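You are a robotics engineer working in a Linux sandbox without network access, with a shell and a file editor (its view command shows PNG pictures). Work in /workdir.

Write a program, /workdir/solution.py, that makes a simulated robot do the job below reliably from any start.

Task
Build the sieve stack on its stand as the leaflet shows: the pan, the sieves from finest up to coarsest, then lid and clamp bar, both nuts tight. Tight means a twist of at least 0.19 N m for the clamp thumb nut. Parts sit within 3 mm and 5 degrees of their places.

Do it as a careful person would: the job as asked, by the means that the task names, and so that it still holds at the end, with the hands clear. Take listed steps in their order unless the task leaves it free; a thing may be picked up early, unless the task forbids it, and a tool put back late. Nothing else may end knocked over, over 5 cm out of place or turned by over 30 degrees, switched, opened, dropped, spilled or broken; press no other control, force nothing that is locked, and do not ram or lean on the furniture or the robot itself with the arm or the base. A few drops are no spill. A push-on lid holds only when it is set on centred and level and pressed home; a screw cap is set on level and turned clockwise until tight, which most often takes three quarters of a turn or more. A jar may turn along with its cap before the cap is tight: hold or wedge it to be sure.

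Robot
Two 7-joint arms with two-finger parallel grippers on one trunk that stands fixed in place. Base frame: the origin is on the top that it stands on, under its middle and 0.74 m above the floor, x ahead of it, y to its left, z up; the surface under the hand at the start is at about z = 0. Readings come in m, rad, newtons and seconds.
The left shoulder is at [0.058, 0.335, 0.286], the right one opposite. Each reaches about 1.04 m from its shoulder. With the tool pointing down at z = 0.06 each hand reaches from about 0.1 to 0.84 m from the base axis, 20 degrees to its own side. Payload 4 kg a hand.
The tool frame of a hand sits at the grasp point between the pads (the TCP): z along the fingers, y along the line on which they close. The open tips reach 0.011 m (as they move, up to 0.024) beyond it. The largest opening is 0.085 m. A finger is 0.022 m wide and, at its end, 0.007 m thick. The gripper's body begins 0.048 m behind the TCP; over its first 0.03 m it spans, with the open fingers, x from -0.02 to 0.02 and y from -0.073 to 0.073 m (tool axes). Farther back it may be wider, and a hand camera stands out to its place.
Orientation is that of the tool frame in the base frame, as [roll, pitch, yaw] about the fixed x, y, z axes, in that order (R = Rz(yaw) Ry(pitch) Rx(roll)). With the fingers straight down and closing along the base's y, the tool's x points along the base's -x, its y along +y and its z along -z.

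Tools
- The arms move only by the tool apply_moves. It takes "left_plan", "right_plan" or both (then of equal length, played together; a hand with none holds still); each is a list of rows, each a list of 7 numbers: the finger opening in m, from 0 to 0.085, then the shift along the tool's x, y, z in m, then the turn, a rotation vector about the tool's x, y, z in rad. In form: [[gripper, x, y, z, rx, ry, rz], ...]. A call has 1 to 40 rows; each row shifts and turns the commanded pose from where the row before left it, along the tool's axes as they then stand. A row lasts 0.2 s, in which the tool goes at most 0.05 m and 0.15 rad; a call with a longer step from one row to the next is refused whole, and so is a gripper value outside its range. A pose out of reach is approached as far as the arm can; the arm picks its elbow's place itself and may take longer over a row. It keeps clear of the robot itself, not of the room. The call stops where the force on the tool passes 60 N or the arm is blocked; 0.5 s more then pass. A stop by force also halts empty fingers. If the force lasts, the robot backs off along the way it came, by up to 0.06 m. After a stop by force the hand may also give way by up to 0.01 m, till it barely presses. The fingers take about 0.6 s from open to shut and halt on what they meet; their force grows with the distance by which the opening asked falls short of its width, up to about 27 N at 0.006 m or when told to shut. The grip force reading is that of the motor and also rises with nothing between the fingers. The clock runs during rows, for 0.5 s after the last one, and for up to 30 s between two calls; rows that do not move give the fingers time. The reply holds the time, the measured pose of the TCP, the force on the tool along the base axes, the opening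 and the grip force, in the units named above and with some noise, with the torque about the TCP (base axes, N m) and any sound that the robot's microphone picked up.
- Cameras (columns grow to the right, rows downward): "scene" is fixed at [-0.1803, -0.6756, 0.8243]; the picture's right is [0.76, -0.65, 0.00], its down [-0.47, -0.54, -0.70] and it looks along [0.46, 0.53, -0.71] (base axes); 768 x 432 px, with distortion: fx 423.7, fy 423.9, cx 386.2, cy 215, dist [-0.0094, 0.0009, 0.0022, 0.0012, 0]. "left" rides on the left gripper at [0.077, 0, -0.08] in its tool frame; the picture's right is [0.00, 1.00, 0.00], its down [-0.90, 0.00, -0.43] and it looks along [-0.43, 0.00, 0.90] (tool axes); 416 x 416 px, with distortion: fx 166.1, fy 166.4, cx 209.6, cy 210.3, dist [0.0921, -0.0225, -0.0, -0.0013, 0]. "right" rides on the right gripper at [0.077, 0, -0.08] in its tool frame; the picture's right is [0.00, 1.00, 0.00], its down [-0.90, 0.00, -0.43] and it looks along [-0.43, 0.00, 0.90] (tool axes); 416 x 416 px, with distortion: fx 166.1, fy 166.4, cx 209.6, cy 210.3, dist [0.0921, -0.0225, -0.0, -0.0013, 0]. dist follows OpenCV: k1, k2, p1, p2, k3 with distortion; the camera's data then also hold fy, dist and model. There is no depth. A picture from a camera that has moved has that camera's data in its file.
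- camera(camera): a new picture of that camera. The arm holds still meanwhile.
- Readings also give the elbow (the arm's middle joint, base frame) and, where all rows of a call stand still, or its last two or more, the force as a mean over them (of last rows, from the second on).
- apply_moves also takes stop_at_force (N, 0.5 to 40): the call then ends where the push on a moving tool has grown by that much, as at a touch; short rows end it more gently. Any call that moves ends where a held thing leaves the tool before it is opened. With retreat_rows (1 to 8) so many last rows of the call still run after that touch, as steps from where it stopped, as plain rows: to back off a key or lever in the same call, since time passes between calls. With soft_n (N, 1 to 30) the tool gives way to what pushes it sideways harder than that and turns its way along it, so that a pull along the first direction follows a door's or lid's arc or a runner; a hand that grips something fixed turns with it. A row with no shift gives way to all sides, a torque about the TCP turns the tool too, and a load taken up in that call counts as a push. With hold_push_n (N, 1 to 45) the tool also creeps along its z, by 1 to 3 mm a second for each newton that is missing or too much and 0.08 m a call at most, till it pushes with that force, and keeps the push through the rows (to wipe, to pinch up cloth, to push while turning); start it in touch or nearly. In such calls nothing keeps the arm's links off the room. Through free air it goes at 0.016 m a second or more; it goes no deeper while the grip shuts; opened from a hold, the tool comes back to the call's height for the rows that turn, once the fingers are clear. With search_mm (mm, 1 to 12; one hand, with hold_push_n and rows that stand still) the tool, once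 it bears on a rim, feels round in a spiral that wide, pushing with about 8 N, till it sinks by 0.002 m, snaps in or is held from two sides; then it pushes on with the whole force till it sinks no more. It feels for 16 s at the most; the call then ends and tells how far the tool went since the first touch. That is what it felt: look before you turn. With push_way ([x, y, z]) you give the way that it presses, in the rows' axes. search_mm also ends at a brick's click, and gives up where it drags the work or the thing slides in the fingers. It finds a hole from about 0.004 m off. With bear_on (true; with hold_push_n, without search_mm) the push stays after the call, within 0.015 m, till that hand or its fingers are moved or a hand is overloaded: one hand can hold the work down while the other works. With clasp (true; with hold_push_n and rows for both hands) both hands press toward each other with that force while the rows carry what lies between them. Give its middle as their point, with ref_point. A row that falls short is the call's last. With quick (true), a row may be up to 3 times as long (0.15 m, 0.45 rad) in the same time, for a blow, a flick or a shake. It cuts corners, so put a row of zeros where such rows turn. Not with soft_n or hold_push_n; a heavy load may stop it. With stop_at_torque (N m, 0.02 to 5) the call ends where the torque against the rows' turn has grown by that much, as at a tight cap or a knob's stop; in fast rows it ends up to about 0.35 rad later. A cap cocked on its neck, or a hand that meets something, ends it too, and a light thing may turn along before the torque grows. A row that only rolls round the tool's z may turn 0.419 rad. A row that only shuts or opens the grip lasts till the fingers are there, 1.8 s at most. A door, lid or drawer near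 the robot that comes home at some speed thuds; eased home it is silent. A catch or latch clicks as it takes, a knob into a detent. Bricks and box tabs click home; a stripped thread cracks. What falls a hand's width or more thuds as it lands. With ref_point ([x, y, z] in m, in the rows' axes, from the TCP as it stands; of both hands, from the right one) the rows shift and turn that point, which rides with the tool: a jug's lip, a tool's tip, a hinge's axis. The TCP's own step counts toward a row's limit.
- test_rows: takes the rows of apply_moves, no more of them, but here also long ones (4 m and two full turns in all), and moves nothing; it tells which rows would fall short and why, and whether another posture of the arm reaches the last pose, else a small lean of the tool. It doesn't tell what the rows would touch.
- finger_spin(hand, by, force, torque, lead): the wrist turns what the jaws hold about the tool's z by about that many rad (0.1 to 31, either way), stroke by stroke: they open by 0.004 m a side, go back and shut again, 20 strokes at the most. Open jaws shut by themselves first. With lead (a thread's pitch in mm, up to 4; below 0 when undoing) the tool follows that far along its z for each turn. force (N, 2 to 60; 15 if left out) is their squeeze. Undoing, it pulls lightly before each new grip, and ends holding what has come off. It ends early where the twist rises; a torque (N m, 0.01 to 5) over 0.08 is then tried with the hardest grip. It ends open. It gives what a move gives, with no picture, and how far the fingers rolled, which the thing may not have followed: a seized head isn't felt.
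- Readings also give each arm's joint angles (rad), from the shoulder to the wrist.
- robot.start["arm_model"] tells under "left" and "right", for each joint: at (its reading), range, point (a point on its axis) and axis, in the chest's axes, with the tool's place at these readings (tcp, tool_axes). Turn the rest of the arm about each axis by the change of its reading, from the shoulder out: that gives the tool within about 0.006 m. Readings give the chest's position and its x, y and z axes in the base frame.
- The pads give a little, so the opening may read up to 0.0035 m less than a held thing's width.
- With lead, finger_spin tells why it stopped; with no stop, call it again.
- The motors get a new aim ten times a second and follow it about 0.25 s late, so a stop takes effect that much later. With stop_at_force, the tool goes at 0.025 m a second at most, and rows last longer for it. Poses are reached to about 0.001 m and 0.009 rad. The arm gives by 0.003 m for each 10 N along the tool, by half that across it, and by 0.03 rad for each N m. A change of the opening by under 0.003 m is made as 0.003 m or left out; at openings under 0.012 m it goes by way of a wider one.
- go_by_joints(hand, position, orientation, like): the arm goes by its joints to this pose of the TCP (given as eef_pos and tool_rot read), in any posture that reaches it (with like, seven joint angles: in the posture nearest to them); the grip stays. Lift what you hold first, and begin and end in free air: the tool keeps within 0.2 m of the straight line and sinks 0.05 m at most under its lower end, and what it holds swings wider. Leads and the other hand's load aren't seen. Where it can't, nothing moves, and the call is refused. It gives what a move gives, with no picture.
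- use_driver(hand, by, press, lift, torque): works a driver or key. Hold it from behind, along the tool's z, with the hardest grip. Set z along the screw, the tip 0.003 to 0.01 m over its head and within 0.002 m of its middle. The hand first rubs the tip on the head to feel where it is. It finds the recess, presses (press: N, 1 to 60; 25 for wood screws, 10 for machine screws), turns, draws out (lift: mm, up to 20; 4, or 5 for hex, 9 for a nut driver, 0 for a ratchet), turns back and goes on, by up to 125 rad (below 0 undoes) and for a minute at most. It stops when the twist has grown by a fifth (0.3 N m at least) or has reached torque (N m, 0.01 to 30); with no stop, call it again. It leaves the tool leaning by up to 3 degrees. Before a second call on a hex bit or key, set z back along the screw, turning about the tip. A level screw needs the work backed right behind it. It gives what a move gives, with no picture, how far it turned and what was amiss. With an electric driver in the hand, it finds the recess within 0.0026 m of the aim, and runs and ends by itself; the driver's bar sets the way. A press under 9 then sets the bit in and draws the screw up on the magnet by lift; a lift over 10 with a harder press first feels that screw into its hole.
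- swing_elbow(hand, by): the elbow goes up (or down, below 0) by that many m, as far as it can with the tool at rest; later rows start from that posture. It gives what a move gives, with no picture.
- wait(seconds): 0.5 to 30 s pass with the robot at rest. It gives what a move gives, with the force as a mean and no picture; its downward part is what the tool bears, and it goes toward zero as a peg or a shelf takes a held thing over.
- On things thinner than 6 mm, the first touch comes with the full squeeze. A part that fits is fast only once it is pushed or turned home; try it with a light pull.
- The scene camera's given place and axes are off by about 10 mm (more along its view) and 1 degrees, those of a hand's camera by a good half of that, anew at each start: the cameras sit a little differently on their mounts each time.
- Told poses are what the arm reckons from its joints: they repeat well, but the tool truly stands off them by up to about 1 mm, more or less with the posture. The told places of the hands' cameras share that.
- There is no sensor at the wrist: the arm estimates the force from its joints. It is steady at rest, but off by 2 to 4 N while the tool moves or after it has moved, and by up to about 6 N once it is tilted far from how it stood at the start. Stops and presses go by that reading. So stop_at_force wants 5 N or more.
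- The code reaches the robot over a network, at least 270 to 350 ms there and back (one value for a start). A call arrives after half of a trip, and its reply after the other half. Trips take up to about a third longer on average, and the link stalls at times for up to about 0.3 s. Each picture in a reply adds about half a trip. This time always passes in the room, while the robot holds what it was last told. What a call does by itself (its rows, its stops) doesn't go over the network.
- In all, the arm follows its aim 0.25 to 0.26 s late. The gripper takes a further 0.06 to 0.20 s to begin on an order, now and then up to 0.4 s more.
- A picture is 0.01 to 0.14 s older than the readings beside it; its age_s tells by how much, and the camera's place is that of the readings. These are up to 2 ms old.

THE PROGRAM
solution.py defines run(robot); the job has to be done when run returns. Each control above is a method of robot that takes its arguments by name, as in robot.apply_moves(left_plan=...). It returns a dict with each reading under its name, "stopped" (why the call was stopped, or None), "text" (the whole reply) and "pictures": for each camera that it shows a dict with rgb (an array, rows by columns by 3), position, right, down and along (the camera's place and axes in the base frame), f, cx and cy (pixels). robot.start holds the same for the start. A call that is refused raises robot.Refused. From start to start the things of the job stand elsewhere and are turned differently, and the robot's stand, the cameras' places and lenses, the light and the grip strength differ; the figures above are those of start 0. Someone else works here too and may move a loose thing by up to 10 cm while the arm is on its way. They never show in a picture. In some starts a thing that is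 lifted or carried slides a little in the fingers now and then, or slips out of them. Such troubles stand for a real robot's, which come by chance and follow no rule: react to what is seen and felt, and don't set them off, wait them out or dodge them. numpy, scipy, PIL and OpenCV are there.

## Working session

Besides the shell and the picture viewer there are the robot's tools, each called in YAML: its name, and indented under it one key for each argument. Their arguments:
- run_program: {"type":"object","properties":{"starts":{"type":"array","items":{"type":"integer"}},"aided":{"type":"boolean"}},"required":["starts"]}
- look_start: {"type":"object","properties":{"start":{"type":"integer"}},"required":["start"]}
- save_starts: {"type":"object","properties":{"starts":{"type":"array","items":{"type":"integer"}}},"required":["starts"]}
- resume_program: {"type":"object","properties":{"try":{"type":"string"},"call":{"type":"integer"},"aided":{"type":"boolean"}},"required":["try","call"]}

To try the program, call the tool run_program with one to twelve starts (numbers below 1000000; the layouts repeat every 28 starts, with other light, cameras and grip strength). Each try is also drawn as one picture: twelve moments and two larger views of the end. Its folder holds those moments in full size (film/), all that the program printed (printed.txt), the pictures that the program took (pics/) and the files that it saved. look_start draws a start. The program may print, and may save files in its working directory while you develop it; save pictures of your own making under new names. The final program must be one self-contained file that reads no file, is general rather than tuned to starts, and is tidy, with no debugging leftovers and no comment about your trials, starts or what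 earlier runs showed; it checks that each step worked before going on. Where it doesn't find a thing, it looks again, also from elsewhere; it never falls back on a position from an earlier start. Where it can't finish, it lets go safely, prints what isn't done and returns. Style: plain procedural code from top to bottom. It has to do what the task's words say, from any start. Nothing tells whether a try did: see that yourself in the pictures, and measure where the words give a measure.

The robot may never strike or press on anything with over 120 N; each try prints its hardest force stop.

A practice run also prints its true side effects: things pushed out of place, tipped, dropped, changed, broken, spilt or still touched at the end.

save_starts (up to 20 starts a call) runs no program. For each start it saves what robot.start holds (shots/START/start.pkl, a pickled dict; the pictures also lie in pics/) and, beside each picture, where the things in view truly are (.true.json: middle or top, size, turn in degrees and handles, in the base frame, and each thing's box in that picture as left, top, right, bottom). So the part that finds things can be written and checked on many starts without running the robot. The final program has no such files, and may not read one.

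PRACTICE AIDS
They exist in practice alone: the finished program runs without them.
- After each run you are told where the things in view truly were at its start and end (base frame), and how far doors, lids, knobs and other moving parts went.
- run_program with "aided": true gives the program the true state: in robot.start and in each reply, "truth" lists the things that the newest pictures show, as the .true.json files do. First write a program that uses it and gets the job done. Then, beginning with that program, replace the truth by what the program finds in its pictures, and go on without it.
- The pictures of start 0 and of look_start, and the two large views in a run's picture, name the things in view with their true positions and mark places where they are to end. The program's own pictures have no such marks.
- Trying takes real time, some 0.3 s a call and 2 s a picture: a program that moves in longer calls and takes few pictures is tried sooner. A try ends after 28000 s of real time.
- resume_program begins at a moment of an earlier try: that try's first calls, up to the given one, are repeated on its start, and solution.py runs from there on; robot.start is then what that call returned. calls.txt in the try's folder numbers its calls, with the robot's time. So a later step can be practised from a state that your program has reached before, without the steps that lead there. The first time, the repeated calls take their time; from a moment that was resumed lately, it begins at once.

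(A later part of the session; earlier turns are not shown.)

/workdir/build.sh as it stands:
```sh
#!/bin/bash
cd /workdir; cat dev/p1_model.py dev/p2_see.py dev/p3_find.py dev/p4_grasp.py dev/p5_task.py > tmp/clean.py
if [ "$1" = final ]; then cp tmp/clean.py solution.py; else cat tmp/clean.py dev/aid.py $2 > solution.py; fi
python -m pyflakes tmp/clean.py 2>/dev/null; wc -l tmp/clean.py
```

```bash
cd /workdir && cat dev/p1_model.py
```

```text
"""Builds the sieve stack on its stand: pan, sieves from fine to coarse, lid, clamp bar and both nuts."""
from itertools import product

import cv2
import numpy as np
from scipy.ndimage import distance_transform_edt, gaussian_filter1d, map_coordinates
from scipy.optimize import least_squares, linear_sum_assignment, minimize
from scipy.sparse.csgraph import dijkstra
from scipy.spatial.transform import Rotation

# ------------------------------------------------------------------ the parts (m)

SIEVES = ["purple", "yellow", "blue", "orange", "black", "green", "white", "red"]  # leaflet: finest first
RINGS = ["pan"] + SIEVES
NUTS = ["first nut", "second nut"]
ORDER = RINGS + ["lid", "bar"] + NUTS

RING_OUT, RING_IN, RING_TOP, RING_STEP = 0.053, 0.050, 0.027, 0.020
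PLATE_TOP, SEAT_TOP, SEAT_OUT, SEAT_IN = 0.014, 0.018, 0.058, 0.051
ROD_SPAN, ROD_TOP, THREAD_TOP, THREAD_PITCH = 0.088, 0.234, 0.222, 0.00125
LID_TOP, BAR_TOP, NUT_TOP, NUT_OUT = 0.010, 0.012, 0.016, 0.013
TWIST, LEAST_TWIST = 0.3, 0.22  # N m, with a reserve over the 0.19 asked for
TALL = 0.27  # height assumed for whatever else stands on the table

# Outline of each kind as a prism: half length, half width, corner radius, height.
OUTLINE = {"ring": (0, 0, RING_OUT, RING_TOP), "lid": (0, 0, RING_OUT, 0.032), "nut": (0, 0, NUT_OUT, NUT_TOP),
           "bar": (0.104, 0.018, 0, BAR_TOP), "stand": (0.105, 0.07, 0, SEAT_TOP)}

# ------------------------------------------------------------------ the robot (m, rad)

HANDS = ("left", "right")
SHOULDER = {"left": np.array([0.06, 0.33, 0.2858]), "right": np.array([0.06, -0.33, 0.2858])}
SIGNS = {"left": np.array([-1, 1, 1, 1, 1, 1, 1.0]), "right": np.array([1, 1, -1, 1, -1, 1, -1.0])}
UPPER_ARM, FOREARM, WRIST_TO_TCP = 0.4208, 0.3143, 0.3095
JOINT_LOW = np.array([-2.85, -2.05, -2.8, 0.3, -2.8, -1.95, -2.65])  # ranges, less a reserve
JOINT_HIGH = np.array([2.85, 2.05, 2.8, 2.47, 2.8, 1.97, 2.65])
JOINT_COST = np.array([1, 1, 0.6, 0.8, 0.5, 0.6, 0.25])
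PARKED = np.array([0, -0.12, 0, 0.95, 0, 1.45, 0])
FINGER_TIP = 0.024
UP, LEVEL = np.array([0, 0, 1.0]), np.eye(3)

# Spheres (x, y, z, radius) that cover the hand in its tool frame, and the trunk in the base frame.
PALM = np.array([[0, 0, -0.075, 0.03], [0, 0, -0.105, 0.04], [0, 0, -0.14, 0.04], [0, 0, -0.175, 0.045],
                 [0, 0, -0.215, 0.048], [0, 0, -0.26, 0.052], [-0.036, 0, -0.10, 0.025], [0.055, 0, -0.10, 0.02],
                 [0.082, 0, -0.097, 0.025], [0.052, 0.028, -0.152, 0.022], [0.052, -0.028, -0.152, 0.022]])
MAST = np.array([[-0.16 * t, 0, 0.1 + 0.62 * t, 0.028] for t in np.linspace(0, 1, 22)]
                + [[-0.16, 0, 0.77, 0.04], [-0.12, 0, 0.84, 0.09]])
# Prisms: x, y, yaw, half length, half width, corner radius, bottom, top.
TRUNK = [[-0.016, 0, 0, 0.096, 0.033, 0, 0.07, 0.112], [0, 0, 0, 0, 0, 0.046, 0, 0.08]]

# ------------------------------------------------------------------ the map of the table

CELL = 0.0025
GRID = np.stack(np.meshgrid(np.arange(-0.5, 1.3, CELL), np.arange(-1.0, 1.0, CELL)), -1).astype(np.float32)

state = {}   # the robot, its last readings, the camera corrections and the map
things = {}  # name -> kind, pos (middle of the underside), yaw, and the tilt of one that rests on others
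rng = np.random.default_rng(1)


# ------------------------------------------------------------------ kinematics

def turn(axis, angle):
    """Rotation matrices about one coordinate axis."""
    i, j = (axis + 1) % 3, (axis + 2) % 3
    rot = np.zeros(np.shape(angle) + (3, 3))
    rot[..., axis, axis] = 1
    rot[..., i, i] = rot[..., j, j] = np.cos(angle)
    rot[..., j, i] = np.sin(angle)
    rot[..., i, j] = -np.sin(angle)
    return rot


def wrap(angle, period=2 * np.pi):
    return (angle + period / 2) % period - period / 2


def norm(vectors):
    return np.sqrt(np.einsum("...i,...i", vectors, vectors))


def yaw_of(axes):
    return np.arctan2(axes[1, 0], axes[0, 0])


def pointing_down(yaw, lean=0.0):
    """Tool axes with the camera's side toward yaw, leaning about the closing line."""
    return turn(2, yaw) @ turn(0, np.pi) @ turn(1, lean)


def forward(hand, joints):
    """Elbow, wrist, TCP and tool axes for joint angles."""
    q = np.moveaxis(joints * SIGNS[hand], -1, 0)
    rot = turn(2, q[0]) @ turn(1, q[1])
    elbow = SHOULDER[hand] + UPPER_ARM * rot[..., 2]
    rot = rot @ turn(2, q[2]) @ turn(1, q[3])
    wrist = elbow + FOREARM * rot[..., 2]
    rot = rot @ turn(2, q[4]) @ turn(1, q[5]) @ turn(2, q[6] + np.pi)
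    return elbow, wrist, wrist + WRIST_TO_TCP * rot[..., 2], rot


def inverse(hand, pos, rot, swivel):
    """Joint angles for tool poses, the elbow swung from upright by swivel; NaN where out of reach."""
    reach = pos - WRIST_TO_TCP * rot[..., 2] - SHOULDER[hand]
    length = norm(reach)[..., None]
    way = reach / length
    above = UP - way[..., 2:] * way
    above /= norm(above)[..., None]
    along = np.minimum((length ** 2 + UPPER_ARM ** 2 - FOREARM ** 2) / (2 * length), UPPER_ARM)
    swivel = np.asarray(swivel)[..., None]
    elbow = along * way + np.sqrt(UPPER_ARM ** 2 - along ** 2) * (np.cos(swivel) * above
                                                                 + np.sin(swivel) * np.cross(above, way))
    ahead = np.where(np.einsum("...i,...i", elbow[..., :2], way[..., :2]) < 0, -1, 1)
    q1 = np.arctan2(ahead * elbow[..., 1], ahead * elbow[..., 0])
    q2 = ahead * np.arccos(elbow[..., 2] / UPPER_ARM)
    frame = turn(2, q1) @ turn(1, q2)
    fore = np.einsum("...ji,...j->...i", frame, reach - elbow)
    q3 = np.arctan2(fore[..., 1], fore[..., 0])
    q4 = np.arccos(np.clip((length[..., 0] ** 2 - UPPER_ARM ** 2 - FOREARM ** 2) / (2 * UPPER_ARM * FOREARM), -1, 1))
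    rest = np.swapaxes(frame @ turn(2, q3) @ turn(1, q4), -1, -2) @ rot
    q5, q6 = np.arctan2(rest[..., 1, 2], rest[..., 0, 2]), np.arccos(np.clip(rest[..., 2, 2], -1, 1))
    joints = np.stack([q1, q2, q3, q4, q5, q6, np.arctan2(-rest[..., 2, 1], rest[..., 2, 0])], -1) * SIGNS[hand]
    joints[((joints < JOINT_LOW) | (joints > JOINT_HIGH)).any(-1)] = np.nan
    return joints


def reading(hand, name):
    return np.array(state["reading"][f"{hand}_{name}"], float)


def read_pose(hand):
    return reading(hand, "eef_pos"), Rotation.from_euler("xyz", reading(hand, "tool_rot")).as_matrix()


def tool_pose(hand):
    """Where the tool is: by the camera's place if it hasn't moved since a picture, else by the readings."""
    return state["pictured"].get(hand) or read_pose(hand)


def posture(hand):
    """The arm's joint angles, trimmed so that the simple arm model gives the measured tool pose."""
    joints = reading(hand, "joint angles")
    pos, rot = tool_pose(hand)
    for _ in range(3):
        _, _, trial_pos, trial_rot = forward(hand, joints + np.vstack([np.zeros(7), 1e-4 * np.eye(7)]))
        miss = np.hstack([trial_pos - pos, 0.3 * Rotation.from_matrix(trial_rot @ rot.T).as_rotvec()])
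        joints = joints - np.linalg.lstsq((miss[1:] - miss[0]).T / 1e-4, miss[0], rcond=0.02)[0]
    return joints


# ------------------------------------------------------------------ free space

def hand_spheres(opening):
    """Spheres over the hand in its tool frame."""
    half, tip = opening / 2, FINGER_TIP - 0.007
    finger = np.array([[0.005, half + 0.003, tip, 0.007], [-0.005, half + 0.003, tip, 0.007],
                       [0, half + 0.006, -0.005, 0.014], [0, 0.7 * half + 0.022, -0.026, 0.018],
                       [0, 0.25 * half + 0.044, -0.05, 0.021], [0, 0.048, -0.076, 0.024]])
    return np.vstack([finger, finger * [1, -1, 1, 1], PALM])


def load_spheres(kind, offset, axes):
    """Spheres over a held part that lies at offset and axes in the tool frame."""
    if kind == "bar":
        local, radius = np.linspace([-0.09, 0, 0.006], [0.09, 0, 0.006], 9), 0.021
    elif kind == "nut":
        local, radius = np.array([[0, 0, 0.008]]), 0.014
    else:
        local, radius = turn(2, np.arange(12) * np.pi / 6) @ [0.04, 0, 0.0135], 0.017
    return np.c_[offset + local @ axes.T, np.full(len(local), radius)]


def arm_spheres(hand, joints, in_tool):
    """Centres and radii of spheres over the arm, followed by those given in the tool frame."""
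    elbow, wrist, pos, rot = (part[..., None, :] for part in forward(hand, joints))
    links = [SHOULDER[hand] + (elbow - SHOULDER[hand]) * np.linspace(0.25, 1, 7)[:, None],
             elbow + (wrist - elbow) * np.linspace(1 / 6, 1, 6)[:, None],
             pos + np.swapaxes(rot[..., 0, :] @ in_tool[:, :3].T, -1, -2)]
    return np.concatenate(links, -2), np.r_[np.full(13, 0.058), in_tool[:, 3]]


def rod_places():
    stand = things["stand"]
    return [stand["pos"] + turn(2, stand["yaw"]) @ [side * ROD_SPAN, 0, 0] for side in (1, -1)]


def top_of(thing):
    half_length, _, radius, height = OUTLINE[thing["kind"]]
    return thing["pos"][2] + height + (half_length + radius) * norm(thing.get("tilt", LEVEL)[:2, 2])


def prisms(leave_out=()):
    """The known things, the rods and the robot's fixed parts as prisms."""
    rows = [[*thing["pos"][:2], thing["yaw"], *OUTLINE[thing["kind"]][:3], 0, top_of(thing)]
            for name, thing in things.items() if name not in leave_out]
    if "stand" in things and "rods" not in leave_out:
        rows += [[*rod[:2], 0, 0, 0, 0.005, 0, ROD_TOP] for rod in rod_places()]
    return np.array(rows + TRUNK + [[*SHOULDER[hand][:2], 0, 0, 0, 0.062, 0, 0.35] for hand in HANDS])


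def solid_distance(beside, above):
    """Distance to an upright solid from the level and the vertical distance to it; negative within it."""
    return np.hypot(np.maximum(beside, 0), np.maximum(above, 0)) + np.minimum(np.maximum(beside, above), 0)


def prism_distance(points, rows):
    """Distance from each point to each prism."""
    x, y, yaw, half_x, half_y, radius, bottom, top = rows.T
    dx, dy, z = points[..., :1] - x, points[..., 1:2] - y, points[..., 2:]
    level = np.hypot(np.maximum(abs(dx * np.cos(yaw) + dy * np.sin(yaw)) - half_x, 0),
                     np.maximum(abs(dy * np.cos(yaw) - dx * np.sin(yaw)) - half_y, 0)) - radius
    return solid_distance(level, np.maximum(z - top, bottom - z))


def map_value(layer, points):
    cells = np.clip(np.rint((points[..., :2] - GRID[0, 0]) / CELL).astype(int), 0, np.array(GRID.shape[1::-1]) - 1)
    return layer[cells[..., 1], cells[..., 0]]


def gaps_around(hand, joints, in_tool, leave_out=(), low=False, alone=False):
    """Per posture, the arm's least gaps to known solids and to what the map rules out, the table included.

    With low, the fingertips may be at the table. With alone, the other arm is taken to be parked."""
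    gaps = np.full((len(joints), 2), -1.0)
    valid = ~np.isnan(joints).any(1)
    centres, radii = arm_spheres(hand, joints[valid], in_tool)
    other = HANDS[hand == "left"]
    others, other_radii = arm_spheres(other, PARKED if alone else reading(other, "joint angles"), hand_spheres(0.085))
    solid = prism_distance(centres, prisms(leave_out))
    solid[:, :4, -2:] = 1
    balls = np.vstack([MAST, np.c_[others, other_radii + 0.03]])
    squared = norm(centres)[..., None] ** 2 - 2 * centres @ balls[:, :3].T + norm(balls[:, :3]) ** 2
    solid = np.minimum(solid.min(-1), (np.sqrt(abs(squared)) - balls[:, 3]).min(-1))
    solid[:, 13:] = np.minimum(solid[:, 13:], (norm(centres[:, 13:, None] - centres[:, None, :5]) - 0.058).min(-1))
    mapped = solid_distance(map_value(state["to_tall"], centres), centres[..., 2] - TALL)
    mapped[:, 4:] = np.minimum(mapped, map_value(state["to_bounds"], centres))[:, 4:]
    mapped = np.minimum(mapped, centres[..., 2] + (0.03 if low else -0.02))
    gaps[valid] = np.c_[(solid - radii).min(-1), (mapped - radii).min(-1)]
    return gaps


def clearance(hand, joints, in_tool, leave_out=(), **options):
    return gaps_around(hand, joints, in_tool, leave_out, **options).min(1)


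# ------------------------------------------------------------------ moving

def tool_shape(hand):
    """Spheres over the hand as it is now, with what it holds."""
    spheres = hand_spheres(max(state["opening"][hand], float(reading(hand, "gripper_width"))))
    held = state["held"]
    if held and held["hand"] == hand:
        spheres = np.vstack([spheres, load_spheres(held["kind"], held["offset"], held["axes"])])
    return spheres


def random_postures(hand, count, heights, lean):
    """Postures all round the shoulder with the tool pointing down, within ranges of height and lean."""
    bearing, radius = rng.uniform(-2.7, 2.7, count), rng.uniform(0.15, 0.75, count)
    pos = np.c_[SHOULDER[hand][:2] + radius[:, None] * np.c_[np.cos(bearing), np.sin(bearing)],
                rng.uniform(*heights, count)]
    rot = pointing_down(rng.uniform(-np.pi, np.pi, count), rng.uniform(*lean, count))
    joints = inverse(hand, pos, rot, rng.normal(0, 0.15, count))
    return joints[~np.isnan(joints).any(1)]


def joint_line(start, end):
    return np.linspace(start, end, int(norm((end - start) * JOINT_COST) / 0.03) + 3)


def keeps_clear(gaps, margin):
    """Per posture of a move: whether its gaps are over margin, or at least no narrower than they have been."""
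    return (gaps > np.minimum(np.maximum.accumulate(gaps), margin) - 0.002).all(1)


def free_move(hand, line, shape, margin):
    """Whether a move keeps its margin, except while it leaves a tight start or enters a tight end."""
    gaps = gaps_around(hand, line, shape)
    return all((keeps_clear(gap, margin) | keeps_clear(gap[::-1], margin)[::-1]).all() for gap in gaps.T[..., None])


def shortest_route(hand, nodes, margin):
    """The shortest chain of free joint moves from the first posture to the second, by way of the others."""
    shape = tool_shape(hand)
    nodes = nodes[(clearance(hand, nodes, shape) > margin) | (np.arange(len(nodes)) < 2)][:260]
    cost = norm((nodes[:, None] - nodes) * JOINT_COST) + 0.1
    if state["held"]:
        height = forward(hand, nodes)[2][:, 2]
        cost *= 1 + 3 * (height[:, None] + height)
    free = set()
    for _ in range(500):
        total, before = dijkstra(cost, indices=0, return_predecessors=True)
        if np.isinf(total[1]):
            break
        route = [1]
        while route[0]:
            route.insert(0, before[route[0]])
        for a, b in zip(route, route[1:]):
            if (a, b) not in free:
                line = joint_line(nodes[a], nodes[b])
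                coarse = line[[*range(0, len(line), 5), -1]]
                if not (free_move(hand, coarse, shape, margin) and free_move(hand, line, shape, margin)):
                    cost[a, b] = cost[b, a] = 0
                    break
                free.add((a, b))
        else:
            return nodes[route]
    return None


def grow_route(hand, ends, margin):
    """Grows a tree of free joint moves from either end till the two meet. Returns the postures on that way."""
    shape, trees = tool_shape(hand), [[ends[:1]], [ends[1:]]]
    far_aims = random_postures(hand, 2000, (0.09, 0.55), (-0.3, 0.3))
    for count in range(1200):
        own, other = trees[count % 2], trees[1 - count % 2]
        close_aim = (own[rng.integers(len(own))][-1] + rng.normal(0, 0.2, 7)).clip(JOINT_LOW, JOINT_HIGH)
        aim = close_aim if rng.random() < 0.5 else rng.choice(far_aims)
        for tree in (own, other):
            branch = tree[np.argmin(norm((np.array([one[-1] for one in tree]) - aim) * JOINT_COST))]
            line = joint_line(branch[-1], aim)[:None if tree is other else 20]
            gaps = gaps_around(hand, line, shape)
            reached = np.flatnonzero(np.logical_and.accumulate(keeps_clear(gaps, margin)) & (gaps > margin).all(1))
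            if not reached.any():
                break
            aim = line[reached[-1]]
            tree.append(np.vstack([branch, aim]))
            if tree is other and reached[-1] == len(line) - 1:
                return np.vstack([own[-1][1:], other[-1][1:-1]])
    return ends[:0]


def find_route(hand, goal):
    """Postures from the present one to goal, with free straight joint moves between them; None if there are none."""
    ends = np.array([posture(hand), goal])
    _, _, pos, rot = forward(hand, ends)
    raised = [inverse(hand, pos + height * UP, rot, 0.0) for height in (0.04, 0.08, 0.14, 0.2, 0.26)]
    drawn_in = [ends + part * (np.array([0, -0.15, 0, 1.6, 0, 1.7, 0]) - ends) * [0, 1, 0, 1, 0, 1, 0]
                for part in (0.3, 0.6, 1)]
    for count, margin in ((150, 0.015), (1200, 0.015), (0, 0.015), (0, 0.009), (0, 0.005), (0, 0.002), (0, 0.002)):
        extra = random_postures(hand, count or 60, (0.09, 0.55), (0, 0))
        extra[:, 6] = rng.uniform(ends[:, 6].min() - 0.6, ends[:, 6].max() + 0.6, len(extra)).clip(-2.6, 2.6)
        grown = ends[:0] if count else grow_route(hand, ends, margin)
        route = shortest_route(hand, np.vstack([ends, grown, *raised, *drawn_in, extra]), margin)
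        if route is not None:
            return route
    return None


def command(control, **arguments):
    """Calls one of the robot's controls and keeps its readings. Returns why it stopped early, if it did."""
    try:
        state["reading"] = getattr(state["robot"], control)(**arguments)
    except state["robot"].Refused as refusal:
        raise RuntimeError(f"{control} was refused: {refusal}")
    state["pictured"] = {}
    return state["reading"]["stopped"]


def check_hold(hand):
    held = state["held"]
    if held and held["hand"] == hand and reading(hand, "gripper_width") < 0.4 * held["width"]:
        raise RuntimeError(f"the {held['name']} slipped out of the fingers")


def travel(hand, goal):
    """Brings the arm to the goal posture, around everything that is known."""
    route = find_route(hand, goal)
    if route is None:
        raise RuntimeError(f"no free way for the {hand} arm")
    for start, end in zip(route, route[1:]):
        steps = int(np.ceil(abs((end - start) * [1, 1, 1, 1, 1, 1, 0.4]).max() / 0.6))
        for joints in np.linspace(start, end, steps + 1)[1:]:
            _, _, pos, rot = forward(hand, joints)
            stop = command("go_by_joints", hand=hand, position=pos.tolist(), like=joints.tolist(),
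                           orientation=Rotation.from_matrix(rot).as_euler("xyz").tolist())
            check_hold(hand)
            if stop:
                raise RuntimeError(f"the {hand} arm was stopped: {stop}")


def move(hand, pos, rot=None, step=0.03, **options):
    """Moves the tool on a straight line. Returns why it stopped early, if it did."""
    start_pos, axes = tool_pose(hand)
    spin = np.zeros(3) if rot is None else Rotation.from_matrix(axes.T @ rot).as_rotvec()
    count = min(38, int(max(norm(pos - start_pos) / step, norm(spin) / 0.1)) + 1)
    rows = []
    for _ in range(count):
        rows.append([state["opening"][hand], *((pos - start_pos) @ axes / count).tolist(), *(spin / count).tolist()])
        axes = axes @ Rotation.from_rotvec(spin / count).as_matrix()
    stop = command("apply_moves", **{f"{hand}_plan": rows}, **options)
    check_hold(hand)
    return stop


def rise(hand, height):
    move(hand, tool_pose(hand)[0] + height * UP)


def set_fingers(hand, opening):
    """Opens or shuts the fingers. Returns the width at which they halt."""
    state["opening"][hand] = opening
    command("apply_moves", **{f"{hand}_plan": [[opening, 0, 0, 0, 0, 0, 0]]})
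    return float(reading(hand, "gripper_width"))


def is_parked(hand):
    return abs(reading(hand, "joint angles") - PARKED).max() < 0.15


def park(hand):
    if not is_parked(hand):
        travel(hand, PARKED)
```

```bash
cd /workdir && cat dev/p2_see.py; cat tmp/load.py; cat tmp/f1.py tmp/f2.py
```

```text
# ------------------------------------------------------------------ pictures

def camera_pose(view, correction=None):
    """Place of the camera and its axes as rows, with the correction of its mount."""
    shift, spin = np.split(state["correction"][view["hand"]] if correction is None else correction, 2)
    return view["place"] + shift @ view["axes"], Rotation.from_rotvec(spin).as_matrix() @ view["axes"]


def project(view, points, pose=None):
    """Pixels of points. Those behind or far beside the camera come to lie outside the picture."""
    place, axes = camera_pose(view) if pose is None else pose
    local = (points - place.astype(points.dtype)) @ axes.T.astype(points.dtype)
    depth = np.maximum(local[..., 2], 1e-4)
    x, y = np.clip(local[..., 0] / depth, -9, 9), np.clip(local[..., 1] / depth, -9, 9)
    k1, k2, p1, p2, k3 = view["dist"]
    r2 = np.minimum(x * x + y * y, 3.6)
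    gain = 1 + r2 * (k1 + r2 * (k2 + r2 * k3))
    (fx, _, cx), (_, fy, cy), _ = view["lens"].tolist()
    return np.stack([(x * gain + 2 * p1 * x * y + p2 * (r2 + 2 * x * x)) * fx + cx,
                     (y * gain + 2 * p2 * x * y + p1 * (r2 + 2 * y * y)) * fy + cy], -1)


def sample(layer, pixels, method=cv2.INTER_LINEAR):
    flat = pixels.reshape(-1, pixels.shape[-2], 2).astype(np.float32)
    return cv2.remap(layer, flat, None, method).reshape(pixels.shape[:-1] + layer.shape[2:])


def sight_range(view):
    """How far each pixel sees before the robot itself is in the way, 9 m at the most."""
    hand, size = view["hand"], view["rgb"].shape[0]
    place, axes = camera_pose(view)
    pixels = np.stack(np.meshgrid(*[np.arange(2.0, size, 4)] * 2), -1).reshape(-1, 1, 2)
    rays = np.c_[cv2.undistortPoints(pixels, view["lens"], np.array(view["dist"]))[:, 0], np.ones(len(pixels))] @ axes
    rays /= norm(rays)[:, None]
    balls = [MAST, [[x, 0, 0.09, 0.042] for x in np.linspace(-0.09, 0.055, 5)] + [[0, 0, 0.03, 0.048]]]
    for arm in HANDS:
        spheres = np.c_[arm_spheres(arm, reading(arm, "joint angles"), hand_spheres(0.085))]
        column = [[*SHOULDER[arm][:2], z, 0.055] for z in np.arange(1, 8) * 0.04]
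        balls += [spheres[:11] if arm == hand else spheres, column]
    balls = np.vstack(balls)
    ahead = rays @ (balls[:, :3] - place).T
    hit = (ahead > 0) & (norm(balls[:, :3] - place) ** 2 - ahead ** 2 < balls[:, 3] ** 2)
    mask = np.where(hit, ahead, 9).min(1).astype(np.float32).reshape(size // 4, -1).repeat(4, 0).repeat(4, 1)
    half = float(reading(hand, "gripper_width")) / 2
    tip = FINGER_TIP - 0.013 * (half / 0.0425) ** 3
    finger = np.array([[0.012, 0, -0.044], [0.012, 0.6 * half, -0.044], [-0.011, half, tip],
                       [0.012, half, tip], [0.012, half + 0.009, tip], [0.012, half + 0.01, tip - 0.036],
                       [0.012, half + 0.022, tip - 0.036], [0.012, 0.055 + 0.55 * half, -0.06 + 0.3 * half],
                       [0.012, 0.06, -0.075], [0.012, 0, -0.075]])
    pos, rot = view["tool"]
    for side in (1, -1):
        outline = np.rint(project(view, pos + finger * [1, side, 1] @ rot.T)).astype(np.int32)
        cv2.fillPoly(mask, [outline], 0)
        cv2.polylines(mask, [outline], True, 0, 5 if state["correction"][hand].any() else 25)
    mask[:2] = mask[-2:] = mask[:, :2] = mask[:, -2:] = 0
    return mask


def make_view(hand, picture):
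    """A picture with its camera's data, the tool's pose, and which pixels the robot leaves open."""
    axes = Rotation.from_matrix([picture["right"], picture["down"], picture["along"]]).as_matrix()
    place = np.array(picture["position"], float)
    pos, rot = read_pose(hand)
    state["mounts"][hand].append(np.r_[axes @ (pos - place), Rotation.from_matrix(axes @ rot).as_rotvec()])
    mount = np.mean(state["mounts"][hand], 0)
    to_tool, tool_axes = state["mount"][hand] = mount[:3], Rotation.from_rotvec(mount[3:]).as_matrix()
    view = dict(hand=hand, rgb=picture["rgb"].astype(np.float32), place=place, axes=axes,
                tool=(place + to_tool @ axes, axes.T @ tool_axes), dist=[float(k) for k in picture["dist"]],
                lens=np.array([[picture["f"], 0, picture["cx"]], [0, picture["fy"], picture["cy"]], [0, 0, 1.0]]))
    view["range"] = sight_range(view)
    view["open"] = (view["range"] > 8).astype(np.float32)
    state["pictured"][hand] = view["tool"]
    return view


def take_picture(hand):
    return make_view(hand, state["robot"].camera(camera=hand)["pictures"][hand])


def tones(rgb):
    """Two colour ratios and the brightness, all as logarithms."""
    red, green, blue = np.moveaxis(np.log(rgb + 6), -1, 0)
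    return np.stack([green - red, blue - green, green], -1)


def table_pixels(view):
    """1 where the picture shows bare table. Its tone is the commonest one that is clearly not grey."""
    tone = tones(cv2.GaussianBlur(view["rgb"], (0, 0), 0.8))
    usual = state["table_tone"].get(view["hand"])
    if usual is None:
        alike = (view["open"] > 0) & (tone[..., 0] > 0.08) & (abs(tone[..., 1]) < 0.2) & (tone[..., 2] > 4)
    else:
        alike = (view["open"] > 0) & (abs(tone - usual) < [0.1, 0.05, 0.8]).all(-1)
    view["table_tone"] = np.median(tone[alike], 0) if usual is None or alike.sum() > 5000 else usual
    state["table_tone"].setdefault(view["hand"], view["table_tone"])
    off = tone - view["table_tone"]
    return ((abs(off[..., 0] - 0.06) < 0.17) & (abs(off[..., 1]) < 0.08) & (off[..., 2] > -1.2)) * view["open"]


def level_points(places, height):
    return np.concatenate([places, np.full_like(places[..., :1], height)], -1)


def add_to_map(view):
    """Notes where a picture shows bare table, and which places it has looked at."""
    pixels = project(view, level_points(GRID, 0))
    bare = (sample(table_pixels(view), pixels) > 0.7).astype(np.uint8)
    bare = cv2.morphologyEx(bare, cv2.MORPH_OPEN, np.ones((5, 5))) > 0
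    distance = norm(level_points(GRID, 0) - view["place"].astype(np.float32))
    state["bare"] |= bare & (distance < 0.9)
    near = (sample(view["open"], pixels) > 0.5) & (distance < 0.66)
    state["looks"] += near * np.where(bare, 9, 1)


def signed_distance(inside):
    """Distance to a region of the map, negative within it."""
    inside = inside.astype(np.uint8)
    return (cv2.distanceTransform(1 - inside, cv2.DIST_L2, 5) - cv2.distanceTransform(inside, cv2.DIST_L2, 5)) * CELL


def update_map():
    """Works out where the arms may go: over the table, and low only where no tall thing may stand."""
    _, labels, stats, _ = cv2.connectedComponentsWithStats(state["bare"].astype(np.uint8))
    bare = (stats[labels, cv2.CC_STAT_AREA] * CELL ** 2 > 0.02) & (labels > 0)
    table = np.zeros(bare.shape, np.uint8)
    cv2.fillConvexPoly(table, cv2.convexHull(cv2.findNonZero((bare | state["footprint"]).astype(np.uint8))), 1)
    state["to_table"] = signed_distance(table)
    state["to_bounds"] = -state["to_table"]
    for row in prisms():
        bare |= prism_distance(level_points(GRID, row[6]), row[None])[..., 0] < 0.015
    disc = cv2.getStructuringElement(cv2.MORPH_ELLIPSE, (29, 29))
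    state["to_tall"] = signed_distance(cv2.morphologyEx((~bare & (table > 0)).astype(np.uint8), cv2.MORPH_OPEN, disc))


def best_outlook(wanted):
    """The hand and posture from which most of the wanted places on the table can be seen."""
    best = []
    for hand in HANDS:
        joints = random_postures(hand, 700, (0.33, 0.48), (-0.1, 0.6))
        joints = joints[clearance(hand, joints, tool_shape(hand)) > 0.03]
        _, _, pos, rot = forward(hand, joints)
        to_tool, tool_axes = state["mount"][hand]
        local = (wanted - pos[:, None]) @ rot @ tool_axes.T + to_tool
        across, down = local[..., 0] / abs(local[..., 2]), local[..., 1] / abs(local[..., 2])
        count = ((local[..., 2] > 0) & (abs(across) < 1.05) & (abs(down + 0.5) < 0.58) & (norm(local) < 0.62)).sum(1)
        effort = norm((joints - reading(hand, "joint angles")) * JOINT_COST)
        best += [(count[i] / (3 + effort[i]), count[i], hand, joints[i]) for i in range(len(joints))]
    return max(best, key=lambda option: option[0])[1:]
import sys,pickle,cv2,numpy as np,importlib.util
sys.path.insert(0,'/workdir/tmp')
import clean as S
np.set_printoptions(precision=4,suppress=True,linewidth=170)
def stream(run):
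    f=open(f'/workdir/runs/{run}/views.pkl','rb')
    while True:
        try: yield pickle.load(f)
        except EOFError: return
def setup(run):
    st=pickle.load(open(f'/workdir/runs/{run}/start.pkl','rb'))
    class R: start=st; Refused=Exception
    S.begin(R)
    for h in S.HANDS:
        if h in st['pictures']: S.table_pixels(S.make_view(h,st['pictures'][h]))
    try:
        s,th=pickle.load(open(f'/workdir/runs/{run}/map.pkl','rb'))
        S.state.update({k:(v.astype(np.float32) if k.startswith('to_') else v) for k,v in s.items() if k not in('edges','edged')});S.things.update(th)
    except FileNotFoundError: pass
    return st
def restore(rec):
    n,hand,rd,p,truth,corr,held,th,placed=rec[:9]
    S.state['reading']=rd;S.state['correction'][hand]=corr;S.state['held']=held;S.things.clear();S.things.update(th);S.state['placed']=placed
    p=dict(p);p['rgb']=cv2.imdecode(p['rgb'],1)
    return S.make_view(hand,p)
def overlay(view,items,path,scale=3,crop=None):
    im=cv2.resize(view['rgb'][...,::-1].clip(0,255).astype(np.uint8),None,fx=scale,fy=scale,interpolation=cv2.INTER_CUBIC)
    for (kind,pos,axes),col in zip(items,[(0,0,255),(0,255,0),(255,0,0),(0,255,255)]*5):
        for x,y in (S.project(view,pos+S.EDGES[kind][0][:,:3]@axes.T)+.5)*scale-.5: cv2.circle(im,(int(round(x)),int(round(y))),1,col,-1)
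    if crop: im=im[crop[1]*scale:crop[3]*scale,crop[0]*scale:crop[2]*scale]
    if path: cv2.imwrite(path,im)
    return im
from load import *
for rec in stream(sys.argv[1]):
    T=[t for t in rec[4] or [] if t['tilt']>3 and 'leaf' not in t['name']];h=rec[6]
    if T: print(rec[0],rec[1][0],np.round(rec[3]['position'],2),h and h['name'],[(t['name'][-4:],t['centre'],t['tilt']) for t in T])
from load import *
run=sys.argv[1];setup(run);W=[int(a) for a in sys.argv[2:]];ims=[]
for rec in stream(run):
    if rec[0] in W:
        v=restore(rec);im=v['rgb'][...,::-1].astype(np.uint8).copy();cv2.putText(im,str(rec[0]),(5,20),0,.6,(0,0,255),2);ims.append(im)
while len(ims)%4: ims.append(ims[0]*0)
cv2.imwrite('o.png',np.vstack([np.hstack(ims[i:i+4]) for i in range(0,len(ims),4)]))
```

```bash
cd /workdir
./build.sh dev && awk 'length>120' tmp/clean.py | head -3; tail -3 solution.py | cut -c1-100; df -h /workdir | tail -1; du -sh runs | tail -1
```

```text
1835 tmp/clean.py
    th=things[n];c=th['pos']+th.get('tilt',LEVEL)[:,2]*OUTLINE[th['kind']][3]/2;t=true_near(th['kind
    return f"{n} {th['pos']} tilt {np.degrees(np.arccos(th.get('tilt',LEVEL)[2,2])):.0f} true {t and
_wrap('find_resting',_fr)
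/dev/vda        252G  9.7G   72G  12% /
8.1G	runs
```

run_program:
  starts: [56,57,58,59,60,61,62,63]
  aided: true

```text
start 56: the program ran to its end; ended at 1956 s after 831 calls; force stops 0; side effects: none; picture: runs/029_start56/film.png
truly, at the start (base frame, m): sieve stand middle [0.323, -0.017, 0.117], turned 0.0 degrees; receiver pan middle [0.292, -0.499, 0.014], turned -138.0 degrees; small test sieve middle [0.054, 0.152, 0.014], turned 75.0 degrees; small test sieve middle [0.324, -0.329, 0.014], turned -92.0 degrees; small test sieve middle [0.211, 0.35, 0.014], turned -18.0 degrees; small test sieve middle [0.034, -0.13, 0.014], turned 6.0 degrees; small test sieve middle [0.509, 0.246, 0.014], turned -173.0 degrees; small test sieve middle [0.183, -0.333, 0.014], turned 84.0 degrees; small test sieve middle [0.316, 0.17, 0.014], turned -144.0 degrees; small test sieve middle [0.354, -0.188, 0.014], turned -107.0 degrees; sieve lid middle [0.218, 0.505, 0.016], turned -3.0 degrees; clamp bar middle [0.177, 0.001, 0.006], turned -87.0 degrees; clamp thumb nut middle [0.158, 0.211, 0.008], turned 138.0 degrees; clamp thumb nut middle [0.083, 0.021, 0.008], turned 2.0 degrees; leaflet middle [0.564, -0.297, 0.133], turned -93.0 degrees
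truly, at the end (base frame, m): sieve stand middle [0.323, -0.017, 0.117], turned 0.0 degrees; receiver pan middle [0.324, -0.017, 0.027], turned 178.0 degrees; small test sieve middle [0.324, -0.017, 0.047], turned -11.0 degrees; small test sieve middle [0.324, -0.018, 0.067], turned 135.0 degrees; small test sieve middle [0.323, -0.017, 0.087], turned -74.0 degrees; small test sieve middle [0.324, -0.018, 0.107], turned 107.0 degrees; small test sieve middle [0.324, -0.018, 0.127], turned -162.0 degrees; small test sieve middle [0.324, -0.018, 0.147], turned 128.0 degrees; small test sieve middle [0.324, -0.018, 0.167], turned -77.0 degrees; small test sieve middle [0.324, -0.017, 0.187], turned -69.0 degrees; sieve lid middle [0.324, -0.017, 0.209], turned -62.0 degrees; clamp bar middle [0.323, -0.017, 0.208], turned -180.0 degrees; clamp thumb nut middle [0.411, -0.017, 0.222], turned -57.0 degrees; clamp thumb nut middle [0.235, -0.017, 0.222], turned -117.0 degrees
The stack is built and both nuts are tight.

start 57: the program ran to its end; ended at 1530 s after 700 calls; force stops 0; side effects: none; picture: runs/029_start57/film.png
truly, at the start (base frame, m): sieve stand middle [0.336, 0.114, 0.117], turned 89.0 degrees; receiver pan middle [0.861, 0.034, 0.014], turned 156.0 degrees; small test sieve middle [0.216, -0.106, 0.014], turned 60.0 degrees; small test sieve middle [0.714, 0.079, 0.014], turned -1.0 degrees; small test sieve middle [-0.003, -0.149, 0.014], turned -9.0 degrees; small test sieve middle [0.525, -0.153, 0.014], turned 2.0 degrees; small test sieve middle [0.013, 0.166, 0.014], turned -20.0 degrees; small test sieve middle [0.676, -0.191, 0.014], turned 3.0 degrees; small test sieve middle [0.188, 0.096, 0.014], turned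 0.0 degrees; small test sieve middle [0.522, 0.07, 0.014], turned -13.0 degrees; sieve lid middle [-0.157, -0.075, 0.016], turned -76.0 degrees; clamp bar middle [0.337, -0.152, 0.006], turned 83.0 degrees; clamp thumb nut middle [0.434, -0.105, 0.008], turned -34.0 degrees; clamp thumb nut middle [0.184, -0.268, 0.008], turned -28.0 degrees; leaflet middle [0.675, 0.287, 0.133], turned -9.0 degrees
truly, at the end (base frame, m): sieve stand middle [0.336, 0.114, 0.117], turned 89.0 degrees; receiver pan middle [0.336, 0.114, 0.027], turned -117.0 degrees; small test sieve middle [0.336, 0.114, 0.047], turned 18.0 degrees; small test sieve middle [0.336, 0.114, 0.067], turned -29.0 degrees; small test sieve middle [0.336, 0.113, 0.087], turned -15.0 degrees; small test sieve middle [0.336, 0.114, 0.107], turned -48.0 degrees; small test sieve middle [0.335, 0.114, 0.127], turned -2.0 degrees; small test sieve middle [0.336, 0.115, 0.147], turned 70.0 degrees; small test sieve middle [0.335, 0.114, 0.167], turned -10.0 degrees; small test sieve middle [0.335, 0.114, 0.187], turned 28.0 degrees; sieve lid middle [0.335, 0.114, 0.209], turned -107.0 degrees; clamp bar middle [0.335, 0.115, 0.208], turned 89.0 degrees; clamp thumb nut middle [0.334, 0.026, 0.222], turned -136.0 degrees; clamp thumb nut middle [0.337, 0.202, 0.222], turned 146.0 degrees
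the bar slipped out of the fingers; trying again
The stack is built and both nuts are tight.

start 58: the program ran to its end; ended at 1656 s after 800 calls; force stops 0; side effects: none; picture: runs/029_start58/film.png
truly, at the start (base frame, m): sieve stand middle [0.406, -0.004, 0.117], turned -85.0 degrees; receiver pan middle [0.452, -0.507, 0.014], turned 173.0 degrees; small test sieve middle [0.196, 0.171, 0.014], turned -96.0 degrees; small test sieve middle [0.41, -0.342, 0.014], turned -109.0 degrees; small test sieve middle [0.234, 0.332, 0.014], turned -108.0 degrees; small test sieve middle [0.209, -0.242, 0.014], turned -167.0 degrees; small test sieve middle [0.53, 0.37, 0.014], turned -31.0 degrees; small test sieve middle [0.233, -0.405, 0.014], turned 141.0 degrees; small test sieve middle [0.4, 0.219, 0.014], turned -90.0 degrees; small test sieve middle [0.433, -0.194, 0.014], turned -84.0 degrees; sieve lid middle [0.241, 0.487, 0.016], turned 115.0 degrees; clamp bar middle [0.26, -0.028, 0.006], turned -87.0 degrees; clamp thumb nut middle [0.193, -0.006, 0.008], turned 57.0 degrees; clamp thumb nut middle [0.141, 0.01, 0.008], turned -175.0 degrees; leaflet middle [0.628, -0.203, 0.133], turned -90.0 degrees
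truly, at the end (base frame, m): sieve stand middle [0.406, -0.003, 0.117], turned -85.0 degrees; receiver pan middle [0.406, -0.003, 0.027], turned -161.0 degrees; small test sieve middle [0.406, -0.004, 0.047], turned -82.0 degrees; small test sieve middle [0.405, -0.004, 0.067], turned -17.0 degrees; small test sieve middle [0.405, -0.003, 0.087], turned 164.0 degrees; small test sieve middle [0.405, -0.004, 0.107], turned -102.0 degrees; small test sieve middle [0.405, -0.004, 0.127], turned -130.0 degrees; small test sieve middle [0.406, -0.004, 0.147], turned 68.0 degrees; small test sieve middle [0.405, -0.003, 0.167], turned -149.0 degrees; small test sieve middle [0.405, -0.003, 0.187], turned -70.0 degrees; sieve lid middle [0.406, -0.003, 0.209], turned 88.0 degrees; clamp bar middle [0.406, -0.003, 0.208], turned -84.0 degrees; clamp thumb nut middle [0.414, -0.091, 0.222], turned 66.0 degrees; clamp thumb nut middle [0.398, 0.084, 0.222], turned 8.0 degrees
the second nut sticks on its rod; trying again
The stack is built and both nuts are tight.

start 59: the program ran to its end; ended at 1891 s after 847 calls; force stops 0; side effects: none; picture: runs/029_start59/film.png
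truly, at the start (base frame, m): sieve stand middle [0.396, -0.018, 0.117], turned -93.0 degrees; receiver pan middle [0.423, -0.479, 0.014], turned 162.0 degrees; small test sieve middle [0.189, 0.154, 0.014], turned -121.0 degrees; small test sieve middle [0.381, -0.33, 0.014], turned -84.0 degrees; small test sieve middle [0.174, 0.497, 0.014], turned -66.0 degrees; small test sieve middle [0.153, -0.147, 0.014], turned 93.0 degrees; small test sieve middle [0.351, 0.31, 0.014], turned -93.0 degrees; small test sieve middle [0.185, -0.354, 0.014], turned -2.0 degrees; small test sieve middle [0.365, 0.173, 0.014], turned -89.0 degrees; small test sieve middle [0.39, -0.198, 0.014], turned -90.0 degrees; sieve lid middle [0.355, 0.474, 0.016], turned 80.0 degrees; clamp bar middle [0.269, -0.044, 0.006], turned -98.0 degrees; clamp thumb nut middle [0.168, 0.311, 0.008], turned -66.0 degrees; clamp thumb nut middle [0.113, -0.032, 0.008], turned -135.0 degrees; leaflet middle [0.659, -0.277, 0.133], turned -85.0 degrees
truly, at the end (base frame, m): sieve stand middle [0.396, -0.018, 0.117], turned -93.0 degrees; receiver pan middle [0.397, -0.018, 0.027], turned -95.0 degrees; small test sieve middle [0.397, -0.017, 0.047], turned -120.0 degrees; small test sieve middle [0.397, -0.017, 0.067], turned -68.0 degrees; small test sieve middle [0.397, -0.017, 0.087], turned -89.0 degrees; small test sieve middle [0.396, -0.018, 0.107], turned 132.0 degrees; small test sieve middle [0.396, -0.018, 0.127], turned -92.0 degrees; small test sieve middle [0.396, -0.018, 0.147], turned -11.0 degrees; small test sieve middle [0.396, -0.017, 0.167], turned -126.0 degrees; small test sieve middle [0.397, -0.018, 0.187], turned -69.0 degrees; sieve lid middle [0.396, -0.018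, 0.209], turned 2.0 degrees; clamp bar middle [0.396, -0.017, 0.208], turned -92.0 degrees; clamp thumb nut middle [0.4, 0.07, 0.222], turned 79.0 degrees; clamp thumb nut middle [0.391, -0.106, 0.222], turned 157.0 degrees
the blue slipped out of the fingers; trying again
the black slipped out of the fingers; trying again
The stack is built and both nuts are tight.

start 60: the program ran to its end; ended at 1755 s after 770 calls; force stops 0; side effects: none; picture: runs/029_start60/film.png
truly, at the start (base frame, m): sieve stand middle [0.417, -0.003, 0.117], turned -91.0 degrees; receiver pan middle [0.165, -0.492, 0.014], turned -128.0 degrees; small test sieve middle [0.115, 0.097, 0.014], turned 8.0 degrees; small test sieve middle [0.402, -0.376, 0.014], turned -55.0 degrees; small test sieve middle [0.177, 0.316, 0.014], turned 93.0 degrees; small test sieve middle [0.255, -0.192, 0.014], turned -92.0 degrees; small test sieve middle [0.427, 0.383, 0.014], turned 41.0 degrees; small test sieve middle [0.21, -0.338, 0.014], turned -92.0 degrees; small test sieve middle [0.44, 0.186, 0.014], turned -104.0 degrees; small test sieve middle [0.433, -0.202, 0.014], turned -87.0 degrees; sieve lid middle [0.216, 0.501, 0.016], turned 41.0 degrees; clamp bar middle [0.252, -0.008, 0.006], turned -95.0 degrees; clamp thumb nut middle [0.104, -0.118, 0.008], turned 168.0 degrees; clamp thumb nut middle [0.341, 0.224, 0.008], turned 77.0 degrees; leaflet middle [0.644, -0.262, 0.133], turned -99.0 degrees
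truly, at the end (base frame, m): sieve stand middle [0.417, -0.003, 0.117], turned -91.0 degrees; receiver pan middle [0.417, -0.002, 0.027], turned -137.0 degrees; small test sieve middle [0.417, -0.003, 0.047], turned 11.0 degrees; small test sieve middle [0.417, -0.003, 0.067], turned 45.0 degrees; small test sieve middle [0.417, -0.002, 0.087], turned 97.0 degrees; small test sieve middle [0.417, -0.003, 0.107], turned -118.0 degrees; small test sieve middle [0.417, -0.002, 0.127], turned -59.0 degrees; small test sieve middle [0.416, -0.003, 0.147], turned -99.0 degrees; small test sieve middle [0.416, -0.002, 0.167], turned -158.0 degrees; small test sieve middle [0.417, -0.003, 0.187], turned -80.0 degrees; sieve lid middle [0.417, -0.002, 0.209], turned 26.0 degrees; clamp bar middle [0.417, -0.003, 0.208], turned -90.0 degrees; clamp thumb nut middle [0.416, -0.091, 0.222], turned 116.0 degrees; clamp thumb nut middle [0.418, 0.085, 0.222], turned -116.0 degrees
The stack is built and both nuts are tight.

start 61: the program ran to its end; ended at 1493 s after 700 calls; force stops 0; side effects: none; picture: runs/029_start61/film.png
truly, at the start (base frame, m): sieve stand middle [0.393, -0.015, 0.117], turned -87.0 degrees; receiver pan middle [0.446, -0.521, 0.014], turned 30.0 degrees; small test sieve middle [0.096, 0.171, 0.014], turned 80.0 degrees; small test sieve middle [0.364, -0.361, 0.014], turned -84.0 degrees; small test sieve middle [0.251, 0.295, 0.014], turned -177.0 degrees; small test sieve middle [0.258, -0.214, 0.014], turned 165.0 degrees; small test sieve middle [0.54, 0.292, 0.014], turned -31.0 degrees; small test sieve middle [0.201, -0.385, 0.014], turned -74.0 degrees; small test sieve middle [0.386, 0.212, 0.014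], turned -92.0 degrees; small test sieve middle [0.445, -0.212, 0.014], turned -177.0 degrees; sieve lid middle [0.265, 0.452, 0.016], turned -92.0 degrees; clamp bar middle [0.26, -0.004, 0.006], turned 101.0 degrees; clamp thumb nut middle [0.115, -0.184, 0.008], turned -151.0 degrees; clamp thumb nut middle [0.125, -0.043, 0.008], turned 36.0 degrees; leaflet middle [0.67, -0.198, 0.133], turned -91.0 degrees
truly, at the end (base frame, m): sieve stand middle [0.393, -0.015, 0.117], turned -87.0 degrees; receiver pan middle [0.394, -0.015, 0.027], turned 131.0 degrees; small test sieve middle [0.394, -0.014, 0.047], turned 71.0 degrees; small test sieve middle [0.395, -0.014, 0.067], turned -81.0 degrees; small test sieve middle [0.394, -0.014, 0.087], turned -174.0 degrees; small test sieve middle [0.394, -0.014, 0.107], turned 157.0 degrees; small test sieve middle [0.394, -0.014, 0.127], turned -107.0 degrees; small test sieve middle [0.394, -0.015, 0.147], turned -106.0 degrees; small test sieve middle [0.394, -0.014, 0.167], turned -126.0 degrees; small test sieve middle [0.393, -0.014, 0.187], turned -149.0 degrees; sieve lid middle [0.394, -0.015, 0.209], turned -118.0 degrees; clamp bar middle [0.393, -0.015, 0.208], turned 93.0 degrees; clamp thumb nut middle [0.389, 0.073, 0.222], turned 65.0 degrees; clamp thumb nut middle [0.398, -0.103, 0.222], turned 54.0 degrees
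The stack is built and both nuts are tight.

start 62: the program ran to its end; ended at 1709 s after 758 calls; force stops 0; side effects: none; picture: runs/029_start62/film.png
truly, at the start (base frame, m): sieve stand middle [0.417, -0.008, 0.117], turned -84.0 degrees; receiver pan middle [0.247, -0.503, 0.014], turned 37.0 degrees; small test sieve middle [0.25, 0.178, 0.014], turned -90.0 degrees; small test sieve middle [0.43, -0.403, 0.014], turned -115.0 degrees; small test sieve middle [0.236, 0.329, 0.014], turned -101.0 degrees; small test sieve middle [0.106, -0.118, 0.014], turned 13.0 degrees; small test sieve middle [0.47, 0.311, 0.014], turned -84.0 degrees; small test sieve middle [0.26, -0.327, 0.014], turned 157.0 degrees; small test sieve middle [0.39, 0.178, 0.014], turned -90.0 degrees; small test sieve middle [0.417, -0.238, 0.014], turned -108.0 degrees; sieve lid middle [0.324, 0.491, 0.016], turned -138.0 degrees; clamp bar middle [0.284, 0.002, 0.006], turned -85.0 degrees; clamp thumb nut middle [0.097, 0.117, 0.008], turned -177.0 degrees; clamp thumb nut middle [0.178, 0.038, 0.008], turned 63.0 degrees; leaflet middle [0.668, -0.281, 0.133], turned -95.0 degrees
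truly, at the end (base frame, m): sieve stand middle [0.417, -0.008, 0.117], turned -84.0 degrees; small test sieve middle [0.418, -0.008, 0.047], turned -146.0 degrees; small test sieve middle [0.418, -0.008, 0.067], turned -8.0 degrees; small test sieve middle [0.418, -0.007, 0.127], turned 12.0 degrees; small test sieve middle [0.418, -0.007, 0.147], turned 156.0 degrees; small test sieve middle [0.417, -0.007, 0.167], turned -139.0 degrees; small test sieve middle [0.417, -0.007, 0.187], turned -124.0 degrees; sieve lid middle [0.417, -0.008, 0.209], turned 154.0 degrees; clamp bar middle [0.417, -0.008, 0.208], turned -84.0 degrees; clamp thumb nut middle [0.408, 0.079, 0.222], turned -17.0 degrees; clamp thumb nut middle [0.427, -0.096, 0.222], turned -75.0 degrees
the lid slipped out of the fingers; trying again
The stack is built and both nuts are tight.

start 63: the program ran to its end; ended at 1750 s after 852 calls; force stops 0; side effects: none; picture: runs/029_start63/film.png
truly, at the start (base frame, m): sieve stand middle [0.361, 0.076, 0.117], turned 4.0 degrees; receiver pan middle [0.83, -0.121, 0.014], turned -116.0 degrees; small test sieve middle [0.206, -0.099, 0.014], turned -8.0 degrees; small test sieve middle [0.705, 0.048, 0.014], turned 7.0 degrees; small test sieve middle [0.045, -0.138, 0.014], turned -12.0 degrees; small test sieve middle [0.528, -0.22, 0.014], turned -161.0 degrees; small test sieve middle [0.025, 0.171, 0.014], turned -122.0 degrees; small test sieve middle [0.68, -0.09, 0.014], turned -9.0 degrees; small test sieve middle [0.175, 0.06, 0.014], turned 5.0 degrees; small test sieve middle [0.553, 0.067, 0.014], turned 7.0 degrees; sieve lid middle [-0.136, -0.072, 0.016], turned 17.0 degrees; clamp bar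 middle [0.455, -0.055, 0.006], turned 3.0 degrees; clamp thumb nut middle [0.304, -0.292, 0.008], turned 53.0 degrees; clamp thumb nut middle [0.363, -0.275, 0.008], turned -73.0 degrees; leaflet middle [0.648, 0.289, 0.133], turned -6.0 degrees
truly, at the end (base frame, m): sieve stand middle [0.361, 0.076, 0.117], turned 4.0 degrees; receiver pan middle [0.359, 0.077, 0.027], turned -87.0 degrees; small test sieve middle [0.36, 0.077, 0.047], turned -121.0 degrees; small test sieve middle [0.36, 0.077, 0.067], turned -98.0 degrees; small test sieve middle [0.36, 0.077, 0.087], turned 93.0 degrees; small test sieve middle [0.36, 0.077, 0.107], turned -63.0 degrees; small test sieve middle [0.36, 0.077, 0.127], turned 170.0 degrees; small test sieve middle [0.361, 0.077, 0.147], turned -13.0 degrees; small test sieve middle [0.36, 0.077, 0.167], turned 32.0 degrees; small test sieve middle [0.361, 0.077, 0.187], turned 3.0 degrees; sieve lid middle [0.36, 0.077, 0.209], turned 156.0 degrees; clamp bar middle [0.361, 0.077, 0.208], turned 4.0 degrees; clamp thumb nut middle [0.273, 0.071, 0.222], turned -30.0 degrees; clamp thumb nut middle [0.448, 0.082, 0.222], turned 151.0 degrees
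the first nut sticks on its rod; trying again
The stack is built and both nuts are tight.
```

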